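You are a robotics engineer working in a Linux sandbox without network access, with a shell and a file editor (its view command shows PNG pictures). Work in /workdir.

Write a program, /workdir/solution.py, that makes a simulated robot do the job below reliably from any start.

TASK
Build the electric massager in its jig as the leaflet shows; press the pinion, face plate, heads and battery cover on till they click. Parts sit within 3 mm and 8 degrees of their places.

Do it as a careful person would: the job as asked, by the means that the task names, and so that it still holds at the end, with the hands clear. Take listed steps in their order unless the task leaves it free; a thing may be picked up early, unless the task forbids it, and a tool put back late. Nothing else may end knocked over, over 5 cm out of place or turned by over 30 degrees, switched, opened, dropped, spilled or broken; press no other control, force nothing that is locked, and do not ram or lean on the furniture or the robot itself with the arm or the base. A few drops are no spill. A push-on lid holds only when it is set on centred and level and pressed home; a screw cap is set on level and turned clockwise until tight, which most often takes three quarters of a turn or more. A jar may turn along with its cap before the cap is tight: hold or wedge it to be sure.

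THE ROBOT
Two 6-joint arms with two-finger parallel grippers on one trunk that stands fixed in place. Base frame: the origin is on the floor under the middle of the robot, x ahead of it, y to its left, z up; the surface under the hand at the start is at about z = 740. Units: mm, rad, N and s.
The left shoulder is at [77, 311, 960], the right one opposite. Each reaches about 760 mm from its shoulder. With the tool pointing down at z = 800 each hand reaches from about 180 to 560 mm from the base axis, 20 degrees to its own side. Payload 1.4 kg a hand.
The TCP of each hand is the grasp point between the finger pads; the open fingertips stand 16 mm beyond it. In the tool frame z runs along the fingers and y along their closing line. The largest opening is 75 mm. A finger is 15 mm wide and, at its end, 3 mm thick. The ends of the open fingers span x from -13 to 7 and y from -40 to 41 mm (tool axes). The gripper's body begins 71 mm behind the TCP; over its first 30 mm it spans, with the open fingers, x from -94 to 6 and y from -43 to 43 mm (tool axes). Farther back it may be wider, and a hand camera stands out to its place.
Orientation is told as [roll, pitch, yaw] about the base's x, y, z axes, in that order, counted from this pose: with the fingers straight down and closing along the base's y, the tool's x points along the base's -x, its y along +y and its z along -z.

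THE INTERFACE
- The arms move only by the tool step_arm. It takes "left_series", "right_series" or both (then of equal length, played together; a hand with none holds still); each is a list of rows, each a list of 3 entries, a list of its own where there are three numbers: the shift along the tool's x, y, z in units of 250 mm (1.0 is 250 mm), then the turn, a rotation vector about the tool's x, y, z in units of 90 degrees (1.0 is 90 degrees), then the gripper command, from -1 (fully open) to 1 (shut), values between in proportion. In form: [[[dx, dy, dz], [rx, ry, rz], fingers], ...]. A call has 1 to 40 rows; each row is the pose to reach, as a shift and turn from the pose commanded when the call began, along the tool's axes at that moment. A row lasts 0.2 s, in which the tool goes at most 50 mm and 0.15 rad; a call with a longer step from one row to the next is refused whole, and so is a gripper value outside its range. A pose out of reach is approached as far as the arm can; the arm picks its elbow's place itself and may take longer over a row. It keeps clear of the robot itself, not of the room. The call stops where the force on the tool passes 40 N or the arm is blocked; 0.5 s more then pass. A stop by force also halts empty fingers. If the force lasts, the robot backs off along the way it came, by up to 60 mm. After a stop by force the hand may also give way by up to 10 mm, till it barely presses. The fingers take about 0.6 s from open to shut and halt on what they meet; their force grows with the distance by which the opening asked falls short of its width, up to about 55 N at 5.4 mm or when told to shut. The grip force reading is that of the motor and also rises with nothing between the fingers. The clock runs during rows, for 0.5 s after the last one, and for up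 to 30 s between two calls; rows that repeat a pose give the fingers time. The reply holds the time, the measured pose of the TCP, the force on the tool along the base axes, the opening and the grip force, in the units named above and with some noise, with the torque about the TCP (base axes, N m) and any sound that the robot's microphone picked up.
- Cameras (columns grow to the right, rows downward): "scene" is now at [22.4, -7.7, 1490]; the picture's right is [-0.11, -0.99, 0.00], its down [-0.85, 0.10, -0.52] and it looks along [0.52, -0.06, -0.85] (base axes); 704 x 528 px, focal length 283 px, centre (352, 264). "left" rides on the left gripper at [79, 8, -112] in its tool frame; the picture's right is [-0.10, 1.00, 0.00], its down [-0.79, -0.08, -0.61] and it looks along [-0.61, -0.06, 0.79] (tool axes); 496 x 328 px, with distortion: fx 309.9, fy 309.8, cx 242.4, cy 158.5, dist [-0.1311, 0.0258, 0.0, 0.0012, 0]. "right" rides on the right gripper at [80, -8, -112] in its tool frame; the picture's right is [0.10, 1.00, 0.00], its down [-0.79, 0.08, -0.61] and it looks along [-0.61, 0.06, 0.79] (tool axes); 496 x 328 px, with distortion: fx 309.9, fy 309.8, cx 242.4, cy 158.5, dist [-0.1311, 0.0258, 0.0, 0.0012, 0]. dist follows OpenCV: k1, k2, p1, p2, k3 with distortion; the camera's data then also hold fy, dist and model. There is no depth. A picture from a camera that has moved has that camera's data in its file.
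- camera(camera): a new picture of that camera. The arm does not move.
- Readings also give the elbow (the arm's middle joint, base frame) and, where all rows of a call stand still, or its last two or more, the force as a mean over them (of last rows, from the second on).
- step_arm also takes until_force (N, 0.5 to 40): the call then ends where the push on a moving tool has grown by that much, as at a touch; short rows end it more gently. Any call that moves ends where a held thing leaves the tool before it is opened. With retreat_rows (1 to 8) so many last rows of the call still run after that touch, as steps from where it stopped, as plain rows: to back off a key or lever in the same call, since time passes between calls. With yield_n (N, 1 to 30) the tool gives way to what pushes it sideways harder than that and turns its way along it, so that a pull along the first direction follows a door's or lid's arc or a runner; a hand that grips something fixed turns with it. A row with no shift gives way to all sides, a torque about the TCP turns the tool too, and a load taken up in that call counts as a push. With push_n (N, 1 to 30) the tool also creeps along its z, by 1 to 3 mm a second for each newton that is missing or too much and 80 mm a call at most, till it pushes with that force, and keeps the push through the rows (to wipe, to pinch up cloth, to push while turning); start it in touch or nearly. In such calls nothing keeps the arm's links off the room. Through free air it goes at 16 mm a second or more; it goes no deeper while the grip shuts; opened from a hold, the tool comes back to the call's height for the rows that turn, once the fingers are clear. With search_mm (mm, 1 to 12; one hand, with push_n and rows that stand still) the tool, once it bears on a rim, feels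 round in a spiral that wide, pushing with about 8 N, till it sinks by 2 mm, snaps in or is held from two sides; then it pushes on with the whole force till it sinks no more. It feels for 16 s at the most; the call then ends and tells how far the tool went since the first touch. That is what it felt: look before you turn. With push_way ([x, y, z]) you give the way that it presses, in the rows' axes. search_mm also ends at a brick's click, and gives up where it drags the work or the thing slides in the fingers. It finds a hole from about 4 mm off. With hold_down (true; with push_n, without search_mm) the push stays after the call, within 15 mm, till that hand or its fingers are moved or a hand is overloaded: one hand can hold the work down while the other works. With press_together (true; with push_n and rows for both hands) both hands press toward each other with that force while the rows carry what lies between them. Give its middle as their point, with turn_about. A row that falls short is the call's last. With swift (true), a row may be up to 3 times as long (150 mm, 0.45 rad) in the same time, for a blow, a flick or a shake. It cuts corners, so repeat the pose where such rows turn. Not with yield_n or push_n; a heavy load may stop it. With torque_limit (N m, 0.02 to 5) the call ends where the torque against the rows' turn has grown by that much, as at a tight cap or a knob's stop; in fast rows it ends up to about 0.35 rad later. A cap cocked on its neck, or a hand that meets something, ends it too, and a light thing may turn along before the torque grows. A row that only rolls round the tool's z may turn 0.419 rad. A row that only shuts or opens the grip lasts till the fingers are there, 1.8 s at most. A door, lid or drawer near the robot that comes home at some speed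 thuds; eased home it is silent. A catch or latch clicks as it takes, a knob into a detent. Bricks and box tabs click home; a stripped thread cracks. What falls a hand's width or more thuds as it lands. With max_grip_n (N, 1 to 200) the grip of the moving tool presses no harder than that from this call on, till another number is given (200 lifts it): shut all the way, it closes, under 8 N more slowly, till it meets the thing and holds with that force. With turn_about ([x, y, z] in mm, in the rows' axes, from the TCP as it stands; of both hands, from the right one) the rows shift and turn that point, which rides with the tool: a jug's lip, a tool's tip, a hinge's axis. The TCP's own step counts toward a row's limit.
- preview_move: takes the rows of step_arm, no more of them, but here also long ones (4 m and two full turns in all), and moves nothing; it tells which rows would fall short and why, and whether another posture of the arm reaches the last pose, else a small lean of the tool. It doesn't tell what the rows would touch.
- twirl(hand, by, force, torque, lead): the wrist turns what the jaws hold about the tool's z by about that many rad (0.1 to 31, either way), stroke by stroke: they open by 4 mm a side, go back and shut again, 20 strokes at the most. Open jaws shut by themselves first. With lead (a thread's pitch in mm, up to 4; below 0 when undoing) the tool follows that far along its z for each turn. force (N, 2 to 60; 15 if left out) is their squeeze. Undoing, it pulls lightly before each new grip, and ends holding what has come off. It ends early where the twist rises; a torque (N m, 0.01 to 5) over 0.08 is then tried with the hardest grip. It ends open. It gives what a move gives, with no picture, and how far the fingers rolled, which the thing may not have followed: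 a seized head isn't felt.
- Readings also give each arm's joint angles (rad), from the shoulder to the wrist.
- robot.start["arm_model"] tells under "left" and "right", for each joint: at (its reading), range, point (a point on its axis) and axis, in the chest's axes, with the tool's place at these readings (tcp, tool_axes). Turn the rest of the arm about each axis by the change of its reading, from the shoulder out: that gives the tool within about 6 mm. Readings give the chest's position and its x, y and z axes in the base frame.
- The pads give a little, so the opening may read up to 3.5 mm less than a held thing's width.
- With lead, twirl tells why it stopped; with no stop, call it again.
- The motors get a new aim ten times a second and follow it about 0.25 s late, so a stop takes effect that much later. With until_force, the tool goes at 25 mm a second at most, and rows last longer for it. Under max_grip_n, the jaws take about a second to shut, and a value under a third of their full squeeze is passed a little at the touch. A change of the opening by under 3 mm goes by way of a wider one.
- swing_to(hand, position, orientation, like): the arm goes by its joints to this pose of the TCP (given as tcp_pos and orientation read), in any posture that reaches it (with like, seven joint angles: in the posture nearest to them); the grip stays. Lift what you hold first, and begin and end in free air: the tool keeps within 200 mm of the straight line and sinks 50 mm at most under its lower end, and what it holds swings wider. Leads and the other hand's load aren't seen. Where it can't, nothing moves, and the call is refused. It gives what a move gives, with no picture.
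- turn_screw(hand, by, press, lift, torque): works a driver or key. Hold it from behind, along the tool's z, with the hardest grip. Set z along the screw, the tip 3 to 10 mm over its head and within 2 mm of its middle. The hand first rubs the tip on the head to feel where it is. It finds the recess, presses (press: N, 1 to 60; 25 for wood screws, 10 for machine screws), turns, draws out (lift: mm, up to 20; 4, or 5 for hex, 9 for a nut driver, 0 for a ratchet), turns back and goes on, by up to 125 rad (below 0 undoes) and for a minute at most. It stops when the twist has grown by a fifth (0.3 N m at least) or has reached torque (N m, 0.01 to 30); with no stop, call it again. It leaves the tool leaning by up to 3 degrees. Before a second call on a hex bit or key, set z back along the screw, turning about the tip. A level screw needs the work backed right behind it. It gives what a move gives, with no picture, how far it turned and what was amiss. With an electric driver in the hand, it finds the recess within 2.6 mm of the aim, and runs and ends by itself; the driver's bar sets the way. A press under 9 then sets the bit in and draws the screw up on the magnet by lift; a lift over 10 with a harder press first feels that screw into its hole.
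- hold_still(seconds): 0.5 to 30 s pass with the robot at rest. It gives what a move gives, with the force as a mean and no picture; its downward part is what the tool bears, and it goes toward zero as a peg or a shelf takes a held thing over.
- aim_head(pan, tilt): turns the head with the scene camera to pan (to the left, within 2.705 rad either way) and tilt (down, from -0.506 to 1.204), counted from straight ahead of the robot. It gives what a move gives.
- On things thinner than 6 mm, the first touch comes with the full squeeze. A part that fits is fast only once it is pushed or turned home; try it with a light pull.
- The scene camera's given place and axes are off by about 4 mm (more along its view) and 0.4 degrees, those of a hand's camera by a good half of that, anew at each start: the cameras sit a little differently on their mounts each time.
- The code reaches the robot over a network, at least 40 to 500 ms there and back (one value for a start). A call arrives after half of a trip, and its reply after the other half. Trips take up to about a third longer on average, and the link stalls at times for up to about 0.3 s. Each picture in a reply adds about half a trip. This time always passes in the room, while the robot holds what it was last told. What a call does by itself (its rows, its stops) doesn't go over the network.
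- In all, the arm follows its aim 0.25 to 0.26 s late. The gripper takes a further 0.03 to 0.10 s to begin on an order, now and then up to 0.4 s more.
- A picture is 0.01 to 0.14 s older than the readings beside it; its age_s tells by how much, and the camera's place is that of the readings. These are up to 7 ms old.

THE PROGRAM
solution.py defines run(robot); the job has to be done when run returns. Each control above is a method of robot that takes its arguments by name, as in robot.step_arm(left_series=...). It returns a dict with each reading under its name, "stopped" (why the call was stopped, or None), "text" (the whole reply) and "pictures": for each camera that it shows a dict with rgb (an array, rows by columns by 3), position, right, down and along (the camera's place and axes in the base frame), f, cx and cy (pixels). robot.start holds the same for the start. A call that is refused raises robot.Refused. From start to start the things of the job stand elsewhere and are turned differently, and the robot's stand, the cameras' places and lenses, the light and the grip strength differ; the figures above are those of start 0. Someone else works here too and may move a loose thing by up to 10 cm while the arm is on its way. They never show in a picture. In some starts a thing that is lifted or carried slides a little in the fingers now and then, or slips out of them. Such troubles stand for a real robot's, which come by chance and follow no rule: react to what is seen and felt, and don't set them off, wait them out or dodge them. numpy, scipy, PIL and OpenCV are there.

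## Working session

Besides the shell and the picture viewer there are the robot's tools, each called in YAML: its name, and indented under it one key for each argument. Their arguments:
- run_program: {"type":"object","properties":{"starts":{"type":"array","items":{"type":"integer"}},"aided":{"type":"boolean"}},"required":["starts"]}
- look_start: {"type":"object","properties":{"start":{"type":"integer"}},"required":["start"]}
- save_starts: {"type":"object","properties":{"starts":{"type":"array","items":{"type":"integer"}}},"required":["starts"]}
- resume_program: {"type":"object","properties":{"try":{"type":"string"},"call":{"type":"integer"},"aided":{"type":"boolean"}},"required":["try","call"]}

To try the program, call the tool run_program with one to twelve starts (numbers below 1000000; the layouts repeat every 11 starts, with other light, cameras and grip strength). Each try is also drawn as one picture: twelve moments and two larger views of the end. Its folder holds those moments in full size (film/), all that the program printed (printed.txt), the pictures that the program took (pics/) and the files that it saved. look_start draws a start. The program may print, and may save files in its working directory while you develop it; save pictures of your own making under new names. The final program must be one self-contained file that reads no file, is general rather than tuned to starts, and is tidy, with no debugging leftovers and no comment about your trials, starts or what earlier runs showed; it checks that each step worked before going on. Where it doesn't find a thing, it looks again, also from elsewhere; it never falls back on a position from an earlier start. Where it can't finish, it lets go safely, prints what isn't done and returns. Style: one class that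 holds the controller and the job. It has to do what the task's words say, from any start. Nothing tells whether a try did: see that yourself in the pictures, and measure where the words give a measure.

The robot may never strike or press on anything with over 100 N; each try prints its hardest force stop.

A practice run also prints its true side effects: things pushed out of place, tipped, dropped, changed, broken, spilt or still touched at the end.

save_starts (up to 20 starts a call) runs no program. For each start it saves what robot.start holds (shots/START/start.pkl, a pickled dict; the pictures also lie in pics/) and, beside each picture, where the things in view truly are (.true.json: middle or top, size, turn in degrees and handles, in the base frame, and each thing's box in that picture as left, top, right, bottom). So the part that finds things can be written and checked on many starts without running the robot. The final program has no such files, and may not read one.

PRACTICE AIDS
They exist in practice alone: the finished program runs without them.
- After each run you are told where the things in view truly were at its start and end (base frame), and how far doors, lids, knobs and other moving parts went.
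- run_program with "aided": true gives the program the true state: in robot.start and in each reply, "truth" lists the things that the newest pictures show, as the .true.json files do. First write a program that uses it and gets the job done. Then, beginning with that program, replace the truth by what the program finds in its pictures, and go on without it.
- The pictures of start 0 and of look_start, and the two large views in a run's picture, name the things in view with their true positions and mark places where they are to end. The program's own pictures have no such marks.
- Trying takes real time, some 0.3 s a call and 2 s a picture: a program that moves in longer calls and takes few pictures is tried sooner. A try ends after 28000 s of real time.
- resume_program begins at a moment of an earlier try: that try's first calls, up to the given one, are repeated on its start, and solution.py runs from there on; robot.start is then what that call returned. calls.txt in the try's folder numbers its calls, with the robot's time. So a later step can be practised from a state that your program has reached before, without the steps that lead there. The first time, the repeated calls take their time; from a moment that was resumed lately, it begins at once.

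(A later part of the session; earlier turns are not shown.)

```bash
cd /workdir && ls && wc -l src/*.py && cat src/a_geometry.py && cat core.py
```

```text
__pycache__
an1.py
an10.py
an11.py
an12.py
an13.py
an14.py
an15.py
an16.py
an17.py
an2.py
an20.py
an21.py
an3.py
an4.py
an5.py
an6.py
an7.py
an8.py
an9.py
ba0.py
cal_fing.py
cal_jig.py
cal_parts.py
core.py
data.py
dbg.py
dev0.py
devwrap.py
dv.py
ev.py
exp1.py
geo.py
kin.py
mkstate.py
mkviews.py
mont.py
pics
refit.py
rp.py
runs
sc.py
shots
solution.py
src
start0
t1.py
t2.py
t3.py
t4.py
t5.py
t6.py
tplan.py
truth.py
v
   380 src/a_geometry.py
   376 src/b_shapes.py
   142 src/c_arm.py
   139 src/d_finding.py
   948 src/e_job.py
  1985 total
import contextlib
import functools
import itertools
from types import SimpleNamespace as Record

import cv2
import numpy as np
from scipy.linalg import block_diag
from scipy.spatial import ConvexHull
from scipy.spatial.distance import cdist
from scipy.spatial.transform import Rotation

# ---------------------------------------------------------------- poses (4x4, mm)

X, Y, Z = np.eye(3)


def turn(vector):
    return cv2.Rodrigues(np.asarray(vector, float))[0]


def rotvec(matrix):
    return Rotation.from_matrix(matrix[:3, :3]).as_rotvec()


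def pose(position=(0, 0, 0), rotation=np.eye(3)):
    result = np.eye(4)
    result[:3, :3], result[:3, 3] = rotation, position
    return result


def upright(position, yaw=0.0):
    return pose(position, turn(Z * yaw))


def inverse(frame):
    return pose(-frame[:3, :3].T @ frame[:3, 3], frame[:3, :3].T)


def carry(frame, points):
    return np.asarray(points, float) @ frame[:3, :3].T + frame[:3, 3]


def nudged(frame, step):
    """The frame shifted by step[:3] and turned about its own origin by step[3:]."""
    return pose(frame[:3, 3] + step[:3], turn(step[3:]) @ frame[:3, :3])


def difference(frame, other):
    """The step that takes other to frame."""
    return np.r_[frame[:3, 3] - other[:3, 3], rotvec(frame[:3, :3] @ other[:3, :3].T)]


def raised(frame, height):
    return pose(Z * height) @ frame


def yaw_of(frame):
    return np.arctan2(frame[1, 0] - frame[0, 1], frame[0, 0] + frame[1, 1])


def wrapped(angle, period=2 * np.pi):
    return (angle + period / 2) % period - period / 2


def turned_like(frame, other, symmetry):
    """The frame turned about its z as near to the other as the symmetry (0 for any turn) allows."""
    twist = yaw_of(inverse(frame) @ other)
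    return frame @ upright(0 * Z, twist - wrapped(twist, symmetry) if symmetry else twist)


def spun(frame, angles):
    return np.array([frame @ upright(0 * Z, angle) for angle in angles])


def tilt_of(frames):
    return np.arccos(np.clip(frames[..., 2, 2], -1, 1))


def unit(vectors):
    return vectors / np.maximum(np.linalg.norm(vectors, axis=-1, keepdims=True), 1e-9)


# ---------------------------------------------------------------- solids


def cylinder(radius, low, high, x=0.0, y=0.0, bore=0.0):
    return Record(planes=np.array([[0, 0, 1, -high], [0, 0, -1, low]], float),
                  radius=radius, bore=bore, centre=np.array([x, y], float),
                  span=np.array([[x - radius, y - radius, low], [x + radius, y + radius, high]], float))


def block(x0, x1, y0, y1, low, high):
    planes = [[1, 0, 0, -x1], [-1, 0, 0, x0], [0, 1, 0, -y1], [0, -1, 0, y0],
              [0, 0, 1, -high], [0, 0, -1, low]]
    return Record(planes=np.array(planes, float), radius=0.0, span=np.array([[x0, y0, low], [x1, y1, high]], float))


def hull(points):
    return Record(planes=np.unique(ConvexHull(points).equations.round(6), axis=0), radius=0.0,
                  span=np.array([np.min(points, 0), np.max(points, 0)]))


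def bounds_of(solids):
    corners = np.vstack([solid.span for solid in solids])
    return block(*np.array([corners.min(0), corners.max(0)]).T.ravel())


def round_span(start, way, centre, radius):
    """Where the rays start + t * way enter and leave an endless upright cylinder."""
    offset, flat = start[:, :2] - centre, way[:, :2]
    a = (flat ** 2).sum(1) + 1e-12
    b = (offset * flat).sum(1)
    root = np.sqrt(np.maximum(b * b - a * ((offset ** 2).sum(1) - radius ** 2), 0))
    return (-b - root) / a, (-b + root) / a


def hidden(points, eye, solids, grow):
    """Which points the solids, grown by that much, hide from the eye."""
    way = eye - points
    result = np.zeros(len(points), bool)
    for solid in solids:
        normals = solid.planes[:, :3].T
        rate = way @ normals + 1e-12
        cross = -(points @ normals + solid.planes[:, 3] - grow) / rate
        enter = np.where(rate < 0, cross, 0).max(1).clip(0)
        leave = np.where(rate > 0, cross, 1).min(1).clip(max=1)
        if solid.radius:
            first, last = round_span(points, way, solid.centre, solid.radius + grow)
            enter, leave = np.maximum(enter, first), np.minimum(leave, last)
            if solid.bore:
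                first, last = round_span(points, way, solid.centre, solid.bore - grow)
                leave = np.where((first <= enter) & (last >= leave), enter, leave)
        result |= leave > enter + 1e-6
    return result


def clearance(points, solids):
    """About how far each point is from the nearest solid; below zero inside."""
    result = np.full(points.shape[:-1], np.inf)
    for solid in solids:
        gap = (points @ solid.planes[:, :3].T + solid.planes[:, 3]).max(-1)
        if solid.radius:
            out = np.linalg.norm(points[..., :2] - solid.centre, axis=-1)
            gap = np.maximum(gap, out - solid.radius)
            if solid.bore:
                gap = np.maximum(gap, solid.bore - out)
        result = np.minimum(result, gap)
    return result


# ---------------------------------------------------------------- edges
# An edge sample is a row: point (3), direction along the edge (3), direction across it
# towards its outer side (3), and tone: 1 if the inner side is the brighter, -1 if it is
# the darker, 0 if either may be.


def samples(points, along, out, tone):
    points = np.asarray(points, float)
    return np.hstack([points, np.broadcast_to(along, points.shape),
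                      np.broadcast_to(out, points.shape), np.full((len(points), 1), tone)])


def ring(radius, z, x=0.0, y=0.0, tone=0, spacing=2.0):
    count = max(12, int(2 * np.pi * radius / spacing) // 4 * 4)
    angle = (np.arange(count) + 0.5) * 2 * np.pi / count
    out = np.c_[np.cos(angle), np.sin(angle), 0 * angle]
    return samples(out * radius + [x, y, z], np.cross(Z, out), out, tone)


def line(start, end, out, tone=0, spacing=2.0):
    start, end = np.array(start, float), np.array(end, float)
    count = max(1, round(np.linalg.norm(end - start) / spacing))
    share = (np.arange(count)[:, None] + 0.5) / count
    return samples(start + share * (end - start), unit(end - start), out, tone)


def rectangle(x0, x1, y0, y1, z, corner, tone=0, spacing=2.0):
    return np.vstack(
        [line((x, y0 + corner, z), (x, y1 - corner, z), out, tone, spacing) for x, out in ((x0, -X), (x1, X))]
        + [line((x0 + corner, y, z), (x1 - corner, y, z), out, tone, spacing) for y, out in ((y0, -Y), (y1, Y))])


def flanks(eye, radius, low, high, x=0.0, y=0.0, tone=0, spacing=1.5):
    """The two outlines of an upright cylinder as seen from the eye."""
    to_eye = np.array([eye[0] - x, eye[1] - y])
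    spread = np.arccos(min(1.0, radius / max(np.linalg.norm(to_eye), 1e-6)))
    result = []
    for angle in np.arctan2(to_eye[1], to_eye[0]) + np.array([-spread, spread]):
        out = np.array([np.cos(angle), np.sin(angle), 0])
        foot = out * radius + [x, y, 0]
        result.append(line(foot + Z * low, foot + Z * high, out, tone, spacing))
    return np.vstack(result)


# ---------------------------------------------------------------- pictures


def make_view(picture):
    """A picture with its lens and its camera's frame (x right, y down, z along the view)."""
    axes = np.array([picture["right"], picture["down"], picture["along"]]).T
    rgb = np.asarray(picture["rgb"], np.float32)
    return Record(rgb=rgb, smooth=cv2.GaussianBlur(rgb, (0, 0), 0.7), blockers=[],
                  frame=pose(picture["position"], Rotation.from_matrix(axes).as_matrix()),
                  focal=np.array([picture["f"], picture.get("fy", picture["f"])], float),
                  centre=np.array([picture["cx"], picture["cy"]], float) - 0.5,
                  lens=np.array(picture.get("dist", np.zeros(5)), float))


def project(view, points):
    """Pixels of points; those behind the camera or far out of its view land far outside."""
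    local = (np.asarray(points, float) - view.frame[:3, 3]) @ view.frame[:3, :3]
    depth = np.maximum(local[..., 2], 1e-3)
    x, y = local[..., 0] / depth, local[..., 1] / depth
    k1, k2, p1, p2, k3 = view.lens
    r2 = np.minimum(x * x + y * y, 2.0)
    scale = 1 + r2 * (k1 + r2 * (k2 + r2 * k3))
    xy = np.clip(x * y, -2, 2)
    bent = np.stack([x * scale + 2 * p1 * xy + p2 * (r2 + 2 * np.minimum(x * x, 2)),
                     y * scale + 2 * p2 * xy + p1 * (r2 + 2 * np.minimum(y * y, 2))], -1)
    return np.clip(bent * view.focal + view.centre, -1e4, 1e4)


def in_picture(view, pixels, margin=0.0):
    size = np.array(view.rgb.shape[1::-1]) - 1
    return ((pixels >= margin) & (pixels <= size - margin)).all(-1)


def colours_at(image, pixels):
    if not pixels.size:
        return np.zeros(pixels.shape[:-1] + image.shape[2:], np.float32)
    flat = pixels.reshape(-1, pixels.shape[-2], 2).astype(np.float32)
    found = cv2.remap(image, flat[..., 0], flat[..., 1], cv2.INTER_LINEAR, borderMode=cv2.BORDER_REPLICATE)
    return found.reshape(pixels.shape[:-1] + image.shape[2:])


def unblocked(view, points):
    """Which points are in the picture and behind none of the view's blockers."""
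    free = in_picture(view, project(view, points), 3)
    for frame, solids, grow in view.blockers:
        back = inverse(frame)
        local, eye = carry(back, points), carry(back, view.frame[:3, 3])
        risk = free & hidden(local, eye, [bounds_of(solids)], grow)
        if risk.any():
            free[risk] = ~hidden(local[risk], eye, solids, grow)
    return free


def visible_edges(view, shape, frame):
    """A shape's edge samples and which of them the view shows."""
    eye = carry(inverse(frame), view.frame[:3, 3])
    edges = shape.edges(eye)
    seen = ~hidden(edges[:, :3], eye, shape.solids, -0.35)
    seen[seen] = unblocked(view, carry(frame, edges[seen, :3]))
    return edges, seen


def shown_share(view, shape, frame):
    """How much of the side that a shape turns to the camera the view shows."""
    edges, seen = visible_edges(view, shape, frame)
    return seen.sum() / (~hidden(edges[:, :3], carry(inverse(frame), view.frame[:3, 3]), shape.solids, -0.35)).sum()


def edges_in_picture(view, edges, frame):
    """Pixel, direction along and outward direction of each edge sample."""
    points = carry(frame, edges[:, :3])
    pixels = project(view, points)
    along = unit(project(view, points + 0.1 * edges[:, 3:6] @ frame[:3, :3].T) - pixels)
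    out = project(view, points + 0.1 * edges[:, 6:9] @ frame[:3, :3].T) - pixels
    across = along[:, ::-1] * [1, -1]
    return pixels, along, across * np.where((across * out).sum(1) < 0, -1, 1)[:, None]


STRIDE = 0.5


def edge_profiles(view, pixels, along, across, tone, reach):
    """How sharply the colour changes across each sample, every STRIDE px within the reach."""
    steps = np.arange(-round(reach / STRIDE) - 1, round(reach / STRIDE) + 2) * STRIDE
    track = pixels[:, None] + steps[None, :, None] * across[:, None]
    colour = sum(colours_at(view.smooth, track + side * along[:, None]) for side in (-1, 0, 1)) / 3
    slope = (colour[:, :-2] - colour[:, 2:]) / (2 * STRIDE)
    strength = np.sqrt((slope ** 2).mean(-1))
    return strength * np.where(slope.mean(-1) * tone[:, None] < 0, 0.15, 1.0)


def nearest_edges(profiles, spread):
    """For each profile the offset (px) of its best edge, near ones preferred, and its weight."""
    middle = (profiles.shape[1] - 1) // 2
    inner = profiles[:, 1:-1]
    peak = (inner >= profiles[:, :-2]) & (inner > profiles[:, 2:])
    offsets = (np.arange(1, profiles.shape[1] - 1) - middle) * STRIDE
    merit = peak * np.sqrt(inner) * np.exp(-0.5 * (offsets / spread) ** 2)
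    best = merit.argmax(1)
    rows = np.arange(len(best))
    before, top, after = (profiles[rows, best + k] for k in range(3))
    shift = 0.5 * (before - after) / np.minimum(before - 2 * top + after, -1e-6)
    weight = (merit[rows, best] > 0) * top ** 2 / (top ** 2 + 36.0)
    return offsets[best] + np.clip(shift, -1, 1) * STRIDE, weight


def edge_rates(view, edges, frame, across):
    """How far each sample moves across its edge (px) for a step of the frame."""
    points = carry(frame, edges[:, :3])
    pixels = project(view, points)
    push = np.stack([((project(view, points + 0.01 * axis) - pixels) * across).sum(1) for axis in np.eye(3)], 1) * 100
    return np.hstack([push, np.cross(points - frame[:3, 3], push)])


def fit(shape, views, frame, prior, trust, spreads=(2.5, 1.8, 1.2, 0.9, 0.7, 0.7)):
    """Moves the frame till the shape's edges lie on those of the views.

    With no shape, each view has its own. trust is the information matrix of the prior frame.
    Gives the frame, the share of the edges that were found, their number and their information.
    """
    shown = []
    for view in views:
        edges, seen = visible_edges(view, shape or view.shape, frame)
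        if seen.sum() >= 4:
            shown.append((view, edges[seen]))
    if not shown:
        return Record(frame=frame, match=0.0, count=0, information=np.zeros((6, 6)))
    for spread in spreads:
        rates, offsets, weights = [], [], []
        for view, edges in shown:
            pixels, along, across = edges_in_picture(view, edges, frame)
            offset, weight = nearest_edges(edge_profiles(view, pixels, along, across, edges[:, 9], 2 * spread + 1), spread)
            rates.append(edge_rates(view, edges, frame, across))
            offsets.append(offset)
            weights.append(weight)
        rates, offsets, weights = np.vstack(rates), np.concatenate(offsets), np.concatenate(weights)
        step, pull = np.zeros(6), trust @ difference(prior, frame)
        for _ in range(4):
            agree = weights / (1 + ((offsets - rates @ step) / (0.7 * spread)) ** 2) ** 2
            information = rates.T @ (rates * agree[:, None])
            step = np.linalg.solve(information + trust, rates.T @ (agree * offsets) + pull)
        frame = nudged(frame, step)
    left = offsets - rates @ step
    return Record(frame=frame, match=float(np.mean(weights * np.exp(-0.5 * (left / 0.7) ** 2))),
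                  count=len(left), information=information)


def best_shifts(view, shape, frame, reach, count):
    """The frames, shifted across the view by up to reach px, at which the edges match best."""
    edges, seen = visible_edges(view, shape, frame)
    if seen.sum() < 4:
        return []
    edges = edges[seen][::max(1, seen.sum() // 250)]
    pixels, along, across = edges_in_picture(view, edges, frame)
    steps = np.arange(-round(reach), round(reach) + 1.0)
    shifts = np.stack(np.meshgrid(steps, steps), -1)
    track = pixels[:, None] + shifts.reshape(1, -1, 2)
    slope = colours_at(view.smooth, track - 0.7 * across[:, None]) - colours_at(view.smooth, track + 0.7 * across[:, None])
    strength = (slope ** 2).mean(-1) * np.where(slope.mean(-1) * edges[:, 9:] < 0, 0.02, 1.0)
    score = np.sqrt(strength / (strength + 300.0)).mean(0).reshape(shifts.shape[:2]).astype(np.float32)
    peaks = score >= cv2.dilate(score, np.ones((3, 3)))
    order = np.argsort(-score[peaks])[:count]
    depth = (carry(frame, edges[:, :3].mean(0)) - view.frame[:3, 3]) @ view.frame[:3, 2]
    return [(float(value), pose(view.frame[:3, :2] @ (shift / view.focal * depth)) @ frame)
            for value, shift in zip(score[peaks][order], shifts[peaks][order])]


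def trust_of(*deviations):
    """An information matrix from three deviations in mm and three in degrees."""
    return np.diag(1 / (np.array(deviations, float) * np.repeat([1, np.pi / 180], 3)) ** 2)


def locate(shape, view, frames, reach, trust, slack=1.0, count=4, bonus=lambda frame: 0.0):
    """The best fit of a shape within reach px of where one of the frames puts it."""
    starts = [start for frame in frames for start in best_shifts(view, shape, frame, reach, 3)]
    starts.sort(key=lambda start: -start[0])
    best = Record(frame=frames[0], match=0.0, count=0)
    for score, start in starts[:count]:
        if score > 0.85 * starts[0][0] or best.match < 0.4:
            if slack > 1:
                start = fit(shape, [view], start, start, trust, (5, 4, 3, 3, 2.5, 2)).frame
            found = fit(shape, [view], start, start, trust)
            found.match += bonus(found.frame)
            best = max(best, found, key=lambda found: found.match)
    return best
import glob
for f in sorted(glob.glob('/workdir/src/*.py')): exec(compile(open(f).read(),f,'exec'))
np.set_printoptions(precision=2,suppress=True,linewidth=190)
```

```bash
cd /workdir && cat src/b_shapes.py
```

```text
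# ---------------------------------------------------------------- the shapes
# A part's frame is at the middle of its foot, z up. A shape has edges(eye), solids, and the
# period: the turn about z after which it looks the same (0 if any turn will do).


def shape(edges, solids, period=0.0):
    return Record(edges=edges, solids=solids, period=period)


def tooth_turns(form):
    """The turns at which a toothed shape has to be tried."""
    return np.arange(4) * form.period / 4 if 0 < form.period < 1 else (0.0,)


def facing(edges, eye):
    """How squarely each sample of a level outline faces the eye, from -1 to 1."""
    return (unit(edges[:, :2]) * unit(eye[:2] - edges[:, :2])).sum(1)


def teeth(count, root, tip, z, tone=0):
    half = np.pi / count
    corners = [np.array([r * np.cos(angle), r * np.sin(angle), z])
               for k in range(count + 1)
               for r, angle in zip((root, tip, tip, root), (2 * k + np.array([-0.65, -0.22, 0.22, 0.65])) * half)]
    return np.vstack([line(a, b, np.cross(unit(b - a), Z), tone, 9) for a, b in zip(corners[:4 * count], corners[1:])])


def rounded_edge(eye, start, end, radius, faces):
    """The outline that a rounded edge between two faces (their normals) shows to the eye."""
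    start, end = np.array(start, float), np.array(end, float)
    along = unit(end - start)
    to_eye = (eye - start) - along * ((eye - start) @ along)
    share = radius / np.linalg.norm(to_eye)
    for side in (-1, 1):
        out = unit(to_eye) * share + side * np.sqrt(1 - share ** 2) * np.cross(along, unit(to_eye))
        if all(out @ face >= 0 for face in faces):
            return line(start + out * radius, end + out * radius, out)
    return np.zeros((0, 10))


SIGNS = list(itertools.product((-1, 1), repeat=2))
PINS = [(-18.0 * a, -18.0 * b) for a, b in SIGNS]


def upright_corners(eye, x, y, low, high, radius):
    return np.vstack([rounded_edge(eye, (a * (x - radius), b * (y - radius), low),
                                   (a * (x - radius), b * (y - radius), high), radius, (a * X, b * Y))
                      for a, b in SIGNS])


def wheel_shape(count, root, tip, top, open_top):
    """A toothed disc with an upright hub, and a bore from below."""
    toothed = [teeth(count, root, tip, z) for z in (4.8, 0)]
    blurred = [ring((root + tip) / 2, z, spacing=1.5) for z in (4.8, 0)]
    crown = ring(5.55, top, spacing=1.3)
    bores = [ring(2.05, z, tone=-1) for z in (0, top)[:1 + open_top]]

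    def edges(eye):
        near, far = (toothed if np.linalg.norm(eye) < 270 else blurred)[::1 if eye[2] > 0 else -1]
        return np.vstack([near[np.abs(facing(near, eye) + 0.15) > 0.2], far[facing(far, eye) > 0.35],
                          flanks(eye, tip - 0.3, 0.3, 4.6, spacing=1.0), crown[facing(crown, eye) * eye[2] < 0],
                          flanks(eye, 6, 5.8, top - 1.2, spacing=1.2)] + bores)

    return shape(edges, [cylinder(root, 0, 4.8), cylinder(5.95, 0, top - 0.3)], 2 * np.pi / count)


def motor_shape():
    fixed = np.vstack([ring(11.5, 29.45), ring(11.95, 4.3), ring(11.7, 0.2),
                       ring(4, 30.25, spacing=1.2), ring(1.7, 39.1)])
    return shape(lambda eye: np.vstack([fixed, flanks(eye, 11.95, 2, 28), flanks(eye, 2, 32, 39, spacing=1.0)]),
                 [cylinder(11.95, 0, 29.35), cylinder(2, 0, 39)])


def head_shape():
    nubs = [(8.55 * np.cos(angle), 8.55 * np.sin(angle)) for angle in np.arange(7) * 2 * np.pi / 7]
    fixed = np.vstack([ring(13, 0.3, spacing=1.2), ring(13, 9.7), ring(6.3, 0)]
                      + [ring(1.4, 23.7, x, y, 1)[::2] for x, y in nubs])

    def edges(eye):
        cones = [line(foot[:3], tip[:3], foot[6:9], spacing=2.8) for x, y in nubs
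                 for foot, tip in zip(flanks(eye, 3.3, 9.7, 10.7, x, y), flanks(eye, 1.4, 22.7, 23.7, x, y))]
        return np.vstack([fixed, flanks(eye, 13, 1, 9, spacing=1.0)] + cones)

    solids = [cylinder(radius, 9.7, top, x, y) for x, y in nubs + [(0, 0)] for radius, top in ((1.5, 23.5), (2.4, 16.5))]
    return shape(edges, [cylinder(13, 0, 9.7)] + solids, 2 * np.pi / 7)


def plate_shape():
    fixed = np.vstack([ring(47, 7.8, tone=1), ring(47, 4.4), ring(7.05, 19), ring(7.9, 7.8)]
                      + [ring(6.63, 7.8, x, y, spacing=1.5) for x, y in PINS])
    return shape(lambda eye: np.vstack([fixed, flanks(eye, 7.9, 8.5, 18)]),
                 [cylinder(47, 4.4, 7.8), cylinder(44, 0, 4.4), cylinder(7.9, 0, 18.7)], np.pi / 2)


def battery_shape():
    label = rectangle(-5.7, 5.7, -14.2, 14.2, 18.15, 0.5, 1)

    def edges(eye):
        level = [rounded_edge(eye, middle - length, middle + length, 1.6, (a * out, b * Z))
                 for a, b in SIGNS for out, width, length in ((X, 7.4, 18 * Y), (Y, 19.3, 6 * X))
                 for middle in [a * width * out + (8.9 + 7.3 * b) * Z]]
        return np.vstack([label, upright_corners(eye, 9, 20.9, 2, 16, 3.2)] + level)

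    return shape(edges, [block(-8.5, 8.5, -19, 19, 0.5, 17.4), block(-7, 7, -20.4, 20.4, 0.5, 17.4)], np.pi)


def switch_shape():
    fixed = np.vstack([rectangle(-7.6, 7.6, -20.45, 20.45, 11.55, 2), rectangle(-7.35, 7.35, -20.5, 20.5, 0.2, 2),
                       ring(3, 17.75), rectangle(-4.6, 4.6, -4.6, 4.6, 14.8, 0.8, 1, 1.5)]
                      + [rectangle(-3.6, 3.6, y - 3.4, y + 3.4, 12.2, 0.5, -1, 1.5) for y in (-13.1, 13.1)])
    return shape(lambda eye: np.vstack([fixed, flanks(eye, 3, 15, 17.2, spacing=1), upright_corners(eye, 8, 21, 1, 9, 2.2)]),
                 [block(-7.6, 7.6, -20.45, 20.45, 0, 11.55), block(-4.6, 4.6, -4.6, 4.6, 0, 14.8), cylinder(3, 0, 17.75)], np.pi)


def cover_shape():
    fixed = np.vstack([rectangle(-27.15, 27.15, -27.7, 27.7, 0, 4.8), rectangle(-26.85, 26.85, -27.7, 27.7, 20.8, 4.8),
                       rectangle(-25.3, 25.3, -25.9, 25.9, 0, 4.8, -1), ring(6.3, 22.1, spacing=1.2)])
    return shape(lambda eye: np.vstack([fixed, upright_corners(eye, 27, 27.8, 1, 19, 4.8)]),
                 [block(-26.85, 26.85, -24.5, 24.5, 0, 20.8), block(-23.7, 23.7, -27.7, 27.7, 0, 20.8)], np.pi)


def jig_shapes():
    """The jig's base, the housing that lies loose in it, and the two as one. Their frame is on
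    the table under the cup, with the battery bay towards -y."""
    posts = [(30.7, 43.9), (-30.7, 43.9), (48.6, -22.6), (-48.6, -22.6)]
    base = np.vstack([rectangle(-62, 62, -124, 68, 7.6, 10, 0, 3)] + [ring(6, 38.9, x, y) for x, y in posts]
                     + [ring(4.3, 9.4, x, y, -1) for x in (-50.1, 50.1) for y in (56.15, -112.2)])
    housing = np.vstack(
        [ring(47, 60, tone=1), ring(44.45, 60, tone=-1), ring(12.5, 37, tone=-1),
         rectangle(-25, 25, -101.2, -53.1, 42.9, 2.5, 1), rectangle(-21.65, 21.65, -75.75, -56.45, 42.9, 1.5, -1),
         rectangle(-21.65, 21.65, -97.8, -80.5, 42.9, 1.5, -1)]
        + [ring(6, 47.2, x, y, 1) for x, y in PINS] + [ring(1.4, 63.2, x, y) for x, y in PINS])

    def base_edges(eye):
        return np.vstack([base] + [flanks(eye, 6, 14, 36, x, y, 0, 2) for x, y in posts])

    def housing_edges(eye):
        return np.vstack([housing, flanks(eye, 47, 38, 58)] + [flanks(eye, 2, 50, 61, x, y) for x, y in PINS])

    solids = ([cylinder(47, 15, 60, bore=44.45), cylinder(47, 15, 37), cylinder(40, 7.6, 15),
               block(-27, 27, -104, -40, 22, 38), block(-25, 25, -101.2, -53.1, 30, 42.9),
               block(-40, 40, -100, -72, 7.6, 22), block(-62, 62, -124, 68, 0, 7.6)]
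              + [cylinder(6, 7.6, 38.9, x, y) for x, y in posts] + [cylinder(5, 22, 31, x, -86) for x in (-33.8, 33.8)]
              + [cylinder(radius, 30, top, x, y) for x, y in PINS for radius, top in ((6, 47.2), (2, 63))])
    return (shape(base_edges, solids), shape(housing_edges, solids),
            shape(lambda eye: np.vstack([base_edges(eye), housing_edges(eye)]), solids))


def with_plate(form):
    """The housing's shape once the face plate covers its cup."""
    plate = np.vstack([ring(47, 63.4, tone=1), ring(47, 60), ring(7.05, 74.6), ring(7.9, 63.4)])
    return shape(lambda eye: np.vstack([form.edges(eye), plate, flanks(eye, 7.9, 64, 73.5)]),
                 form.solids + [cylinder(47, 59, 63.4), cylinder(7.9, 59, 74.3)])


BASE, HOUSING, JIG = jig_shapes()


# ---------------------------------------------------------------- the hand (tool frame)

FINGER_APEX = np.array([7.0, 0, 15.3])
FINGER_TIP = np.array([1.5, 0, 15.6])
FINGER_PAD = np.array([1.5, 0, 11.5])
# Cuts through a finger: z, the x of its near and far side, and how thick it is at each.
FINGER_CUTS = np.array([[16, 7, -4.3, 1.8, 1.8], [1.3, 6.3, -18, 4.8, 3], [-12, 5.7, -30, 7.6, 4],
                        [-50, 6, -64, 23.2, 15], [-71, 6, -84, 28, 28]])
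HAND_BODY = [(-94, 6, -45, 45, -101, -71), (-80, -8, -36, 36, -200, -101), (6, 80, -22, 22, -150, -125)]


def finger_cut(z, gap, side, cuts=FINGER_CUTS):
    """The four corners of a finger's cut at z."""
    near, far, thick_near, thick_far = (np.interp(-z, -cuts[:, 0], column) for column in cuts.T[1:])
    return np.array([(x, side * (gap / 2 + out), z) for x, out in ((near, 0), (near, thick_near), (far, thick_far), (far, 0))])


@functools.cache
def hand_solids(gap):
    fingers = [hull(np.vstack([finger_cut(z, gap, side) for z in span]))
               for side in (-1, 1) for span in ((16, 1.3, -12), (-12, -50, -71))]
    return fingers + [block(*box) for box in HAND_BODY] + [block(-60, 8, -75, 75, -80, -60)]


@functools.cache
def finger_points(gap):
    """Points on the fingers' convex hulls, close together near the tips."""
    points = []
    for side, z in itertools.product((-1, 1), np.r_[16:-14:-2.5, -16:-72:-6]):
        corners = finger_cut(z, gap, side, FINGER_CUTS[[0, 3, 4]] + [0, 0, 0, 0.7, 0.7])
        for a, b in zip(corners, np.roll(corners, 1, 0)):
            count = int(np.linalg.norm(b - a) / (3 if z > -15 else 9)) + 1
            points.append(a + np.arange(count)[:, None] / count * (b - a))
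    return np.vstack(points)


def body_points(mount):
    """Points on the hand's body and on its camera."""
    boxes = [np.array(list(itertools.product(*(np.linspace(box[k], box[k + 1], 3) for k in (0, 2, 4))))) for box in HAND_BODY]
    camera = itertools.product((-21, 0, 21), (-21, 0, 21), (-23, 1))
    return np.vstack(boxes + [carry(mount, list(camera))])


def finger_shape(gap):
    """The fingers' outlines as their own camera sees them."""
    outer = [(6.94, 1.49, 15), (5.58, 7.57, -11.96), (5.9, 23.19, -50)]
    inner = [(-4.24, 0, 15.93), (-17.95, 0.06, 1.33), (-45, 1.85, -29)]
    lines = []
    for side in (-1, 1):
        for corners, way in ((outer, side), (inner, -side)):
            corners = [(x, side * (gap / 2 + out), z) for x, out, z in corners]
            lines += [line(a, b, way * Y, -1, 3) for a, b in zip(corners, corners[1:])]
    fixed = np.vstack(lines)
    return shape(lambda eye: fixed, [])


def fit_fingers(views, mount):
    """Where a camera on this mount sees the fingers, against where they should be."""
    own = [Record(**{**vars(view), "frame": mount, "blockers": [], "shape": finger_shape(view.gap)}) for view in views]
    start = pose(np.median([best_shifts(view, view.shape, np.eye(4), 13, 1)[0][1][:3, 3] for view in own], 0))
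    return fit(None, own, start, np.eye(4), trust_of(1, 1, 1, 0.05, 0.05, 0.05), (4, 3, 2, 2, 1.5, 1, 1, 0.8)).frame


def leaning(yaw, lean):
    """The tool's axes when it leans from straight down towards the heading yaw."""
    return turn(Z * yaw) @ turn(Y * (np.pi - lean))


def touching(point, axes):
    """The frame of a tool with these axes whose shut fingertips touch the point."""
    return pose(point - axes @ FINGER_APEX, axes)


def grasp_frame(low, yaw, lean, ahead):
    """The tool's frame in the frame of a standing part that it holds."""
    axes = leaning(yaw, lean)
    position = ahead * np.array([np.cos(yaw), np.sin(yaw), 0]) - axes @ FINGER_TIP
    position[2] = low - (axes @ FINGER_APEX)[2]
    return pose(position, axes)


def squared_up(in_tool, hold):
    """A part's frame in the tool once the pads have closed on it, and so centred and turned it."""
    across = in_tool[1, :3] * [1, 1, 0]
    if hold.flat:
        across = np.round(across)
    rotation = turn(np.cross(in_tool[:3, :3] @ unit(across), Y)) @ in_tool[:3, :3]
    middle = Z * (hold.low + 3)
    return pose(carry(in_tool, middle) * [1, 0, 1] - rotation @ middle, rotation)


def held_trust(tool, part, slack):
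    """The information matrix of a held part's frame. It can slide only along the pads."""
    axes = block_diag(tool[:3, :3], tool[:3, :3])
    spread = axes @ np.linalg.inv(trust_of(1.2 * slack, 0.5, 1.2 * slack, 0.6, 0.9 * slack, 0.6)) @ axes.T
    spread[5, 5] += 0.0 if part.symmetry == np.pi else 0.01
    return np.linalg.inv(spread)


def depth_correction(height_errors, sight_line):
    """The shift of a held part that makes up for the errors in its height, as they were felt on
    landing. The camera is least sure of its distance, so they are put down mostly to that."""
    if not height_errors:
        return np.zeros(3)
    error = np.median(height_errors)
    along = np.clip(error * sight_line[2] / (sight_line[2] ** 2 + 0.12), -4, 4)
    return along * sight_line * [1, 1, 0] + error * Z


# ---------------------------------------------------------------- the parts

TABLE = 740.0
LEANS = np.radians([10, 15, 20, 25, 30, 35, 40, 44, 47, 50])
YAWS = np.radians(np.arange(0, 360, 10))


def mark(height, radii, red, blue, bright=30, share=0.5, rim=0.0, badge=None):
    """What gives a part away from above: a level ring between the radii, at least this share of
    which has a colour (log ratios of red and blue to green, least brightness), a round rim, and a
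    badge: points on its top that are yellower than some points round them."""
    return Record(height=height, radii=radii, red=red, blue=blue, bright=bright, share=share, rim=rim, badge=badge)


def grip(width, low, yaw=None, aheads=(1.0,), leeway=1.3, risk=0.0):
    """A way to hold a standing part: its width there, the fingertips' height over its foot, the
    hand's yaw (modulo half a turn; None if any), how far past its middle the fingertips may be,
    how far off they may be, and how much it counts against this grip to seat the part with it."""
    ways = list(itertools.product(YAWS if yaw is None else (yaw, yaw + np.pi), LEANS, aheads))
    return Record(width=width, low=low, flat=yaw is not None, leeway=leeway, risk=risk,
                  frames=np.array([grasp_frame(low, *way) for way in ways]), costs=0.01 * np.abs(ways)[:, 2])


def falls(waist, tilts, rights_itself, spins=(0.0,)):
    """How a part may lie once it has fallen over: the height of its widest place, the tilts and the
    spins at which it comes to rest, and the tilt from which it drops back on its foot."""
    return Record(waist=waist, tilts=np.radians(tilts), rights_itself=np.radians(rights_itself), spins=spins)


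def part(name, form, looks, grips, seats, fallen, entry, inside, press, clear=None, press_at=None, symmetry=0.0, bulk=None):
    """seats: its places in the jig's frame. entry: how high over a seat it meets what it goes on.
    inside: the height under which it is surely on its way in. press: the height under which it may
    be pressed, and the most force. clear: the height over which it may move sideways. press_at: where
    a fingertip can press it, if it has to click. symmetry: the turn after which it fits again.
    bulk: solids for the hand to keep clear of."""
    outline = np.vstack([form.edges(200 * unit(np.array([a, b, z])))[:, :3] for a, b in SIGNS for z in (-1, 1)])
    return Record(name=name, shape=form, mark=looks, grips=grips, seats=seats, fallen=fallen, entry=entry, inside=inside,
                  press=press, clear=clear or entry, press_at=press_at, symmetry=symmetry, bulk=bulk or form.solids,
                  outline=outline[ConvexHull(outline).vertices], height=outline[:, 2].max(),
                  radius=np.linalg.norm(outline[:, :2], axis=1).max())


CUP_MARK = mark(48, (0, 45), (0.04, 0.6), (0.1, 0.9), 50)
MOTOR = part("motor", motor_shape(),
             mark(29.5, (5.5, 10), (-0.12, 0.25), (-0.35, 0.15), rim=11.5, badge=(ring(3.2, 30), ring(8, 29.5))),
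             [grip(24, 23)], [upright((0, 0, 16.3))], falls(18, [90], 22), 20.7, 15, (22, 4))
PINION = part("pinion", wheel_shape(12, 8.8, 9.95, 11.95, True), mark(6, (0, 8), (0.18, 0.7), (-2.5, -0.55), rim=9.4),
              [grip(12, 7.3, aheads=(3.7,))], [upright((0, 0, 47.2))], falls(2.4, [119, 90, 180], 48),
              8.5, 5, (3, 10), press_at=(0, 0, 12))
GEAR = part("gear", wheel_shape(22, 16.15, 17.5, 25.75, False), mark(4.8, (0, 15), (-0.08, 0.22), (-0.35, 0.05), 90, rim=16.8),
            [grip(12, 13, leeway=2.5)], [upright((x, y, 47.2)) for x, y in PINS], falls(2.4, [119, 180], 50), 16, 11.5, (17.5, 4))
PLATE = part("face plate", plate_shape(), mark(7.8, (0, 44), (-0.1, 0.18), (-0.2, 0.15), 105, rim=47),
             [grip(16, 9, leeway=1.8)], [upright((0, 0, 55.6))], falls(4, [], 0),
             13.2, 10, (5, 14), press_at=(0, 0, 19), symmetry=np.pi / 2)
HEAD = part("head", head_shape(), mark(11, (0, 11), (0.35, 1.1), (0.0, 0.45)),
            [grip(26, 2.5, aheads=(3.0,), leeway=1.6)], [upright((x, y, 65.5)) for x, y in PINS],
            falls(5, [90, 105, 180], 40, (0.0, 0.3, 0.6)), 7.7, 5.2, (7.5, 18), press_at=(0, 0, 23),
            bulk=[cylinder(13, 0, 10), cylinder(11.5, 0, 24)])
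SWITCH = part("switch", switch_shape(), mark(17, (0, 2.5), (0.35, 2.5), (-0.6, 0.15), share=0.35),
              [grip(16, 6.5, 0.5 * np.pi), grip(42, 6.5, 0.0)], [upright((0, -89.15, 38), np.pi / 2)],
              falls(6, [90], 35), 5, 2.5, (6.5, 4), symmetry=np.pi)
BATTERY = part("battery", battery_shape(),
               mark(14, (0, 21), (-2.5, -0.25), (0.08, 1.2), share=0.1,
                    badge=(rectangle(-4, 4, -12, 12, 18.15, 0), np.vstack([line((-5, y, 17.6), (5, y, 17.6), Y) for y in (-17.5, 17.5)]))),
               [grip(18, 11, 0.5 * np.pi, leeway=2.0, risk=1.0), grip(42, 11, 0.0, leeway=2.0)],
               [upright((0, -66.1, 38), np.pi / 2)], falls(9, [90], 28, (0.0, np.pi / 2)), 5, 2.5, (6.5, 4), symmetry=np.pi)
COVER = part("battery cover", cover_shape(), mark(20.8, (8, 27), (0.06, 0.42), (0.03, 0.55), 80, badge=(ring(3, 22.1), ring(14, 20.8))),
             [grip(54, 14, 0.5 * np.pi, (1.0, -12.0, -20.0), 2.0), grip(56, 14, 0.0, (1.0, -12.0, -20.0), 2.0)],
             [upright((0, -77.15, 38), np.pi / 2)], falls(10.4, [90, 180], 40, (0.0, np.pi / 2)),
             5, 3, (7.5, 22), clear=22, press_at=(0, 14, 20.8), symmetry=np.pi)
LEAFLET_ORDER = [MOTOR, PINION, GEAR, PLATE, HEAD, SWITCH, BATTERY, COVER]
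PLAINEST_FIRST = [COVER, PLATE, HEAD, BATTERY, GEAR, SWITCH, PINION, MOTOR]


def is_tipped(frame):
    return tilt_of(frame) > 0.7


def lowest(part, frame):
    return carry(frame, part.outline)[:, 2].min()


def resting(part, place, heading, tilt, spin):
    """The frame of a part on the table with its waist over the place, spun about its own z
    and then tilted towards the heading."""
    rotation = turn(Z * heading) @ turn(Y * tilt) @ turn(Z * spin)
    frame = pose(place - part.fallen.waist * rotation[:, 2], rotation)
    return raised(frame, TABLE - lowest(part, frame))


def stances(part, frame):
    """The headings, tilts and spins with which a fallen part is at this frame, so that it can be gripped along its tilt's axis."""
    spins = np.arange(0, 6.2, np.pi / 2 if part.symmetry else np.pi / 6)
    if not part.symmetry and tilt_of(frame) < 2.6:
        spins = np.array([np.arctan2(frame[2, 1], -frame[2, 0])])
    for spin, tilted in zip(spins, spun(frame, -spins)):
        tilt = np.arctan2(-tilted[2, 0], tilted[2, 2]) % (2 * np.pi)
        if abs(tilted[2, 1]) < 0.3 and tilt < np.pi + 0.3:
            yield np.arctan2(-tilted[0, 1], tilted[1, 1]), tilt, spin


def waist_grip(part, spin):
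    """The way to hold a fallen part: by its waist, from any side round its tilt's axis."""
    frames = [pose(Z * part.fallen.waist, leaning(yaw - spin, lean)) @ pose(-FINGER_PAD)
              for yaw in (0, np.pi) for lean in np.radians(np.arange(-180, 180, 4))]
    return Record(width=round(np.ptp(part.outline @ turn(-Z * spin) @ Y)), low=part.fallen.waist, flat=bool(part.symmetry),
                  leeway=1.3, risk=0.0, frames=np.array(frames), costs=np.zeros(len(frames)))
```

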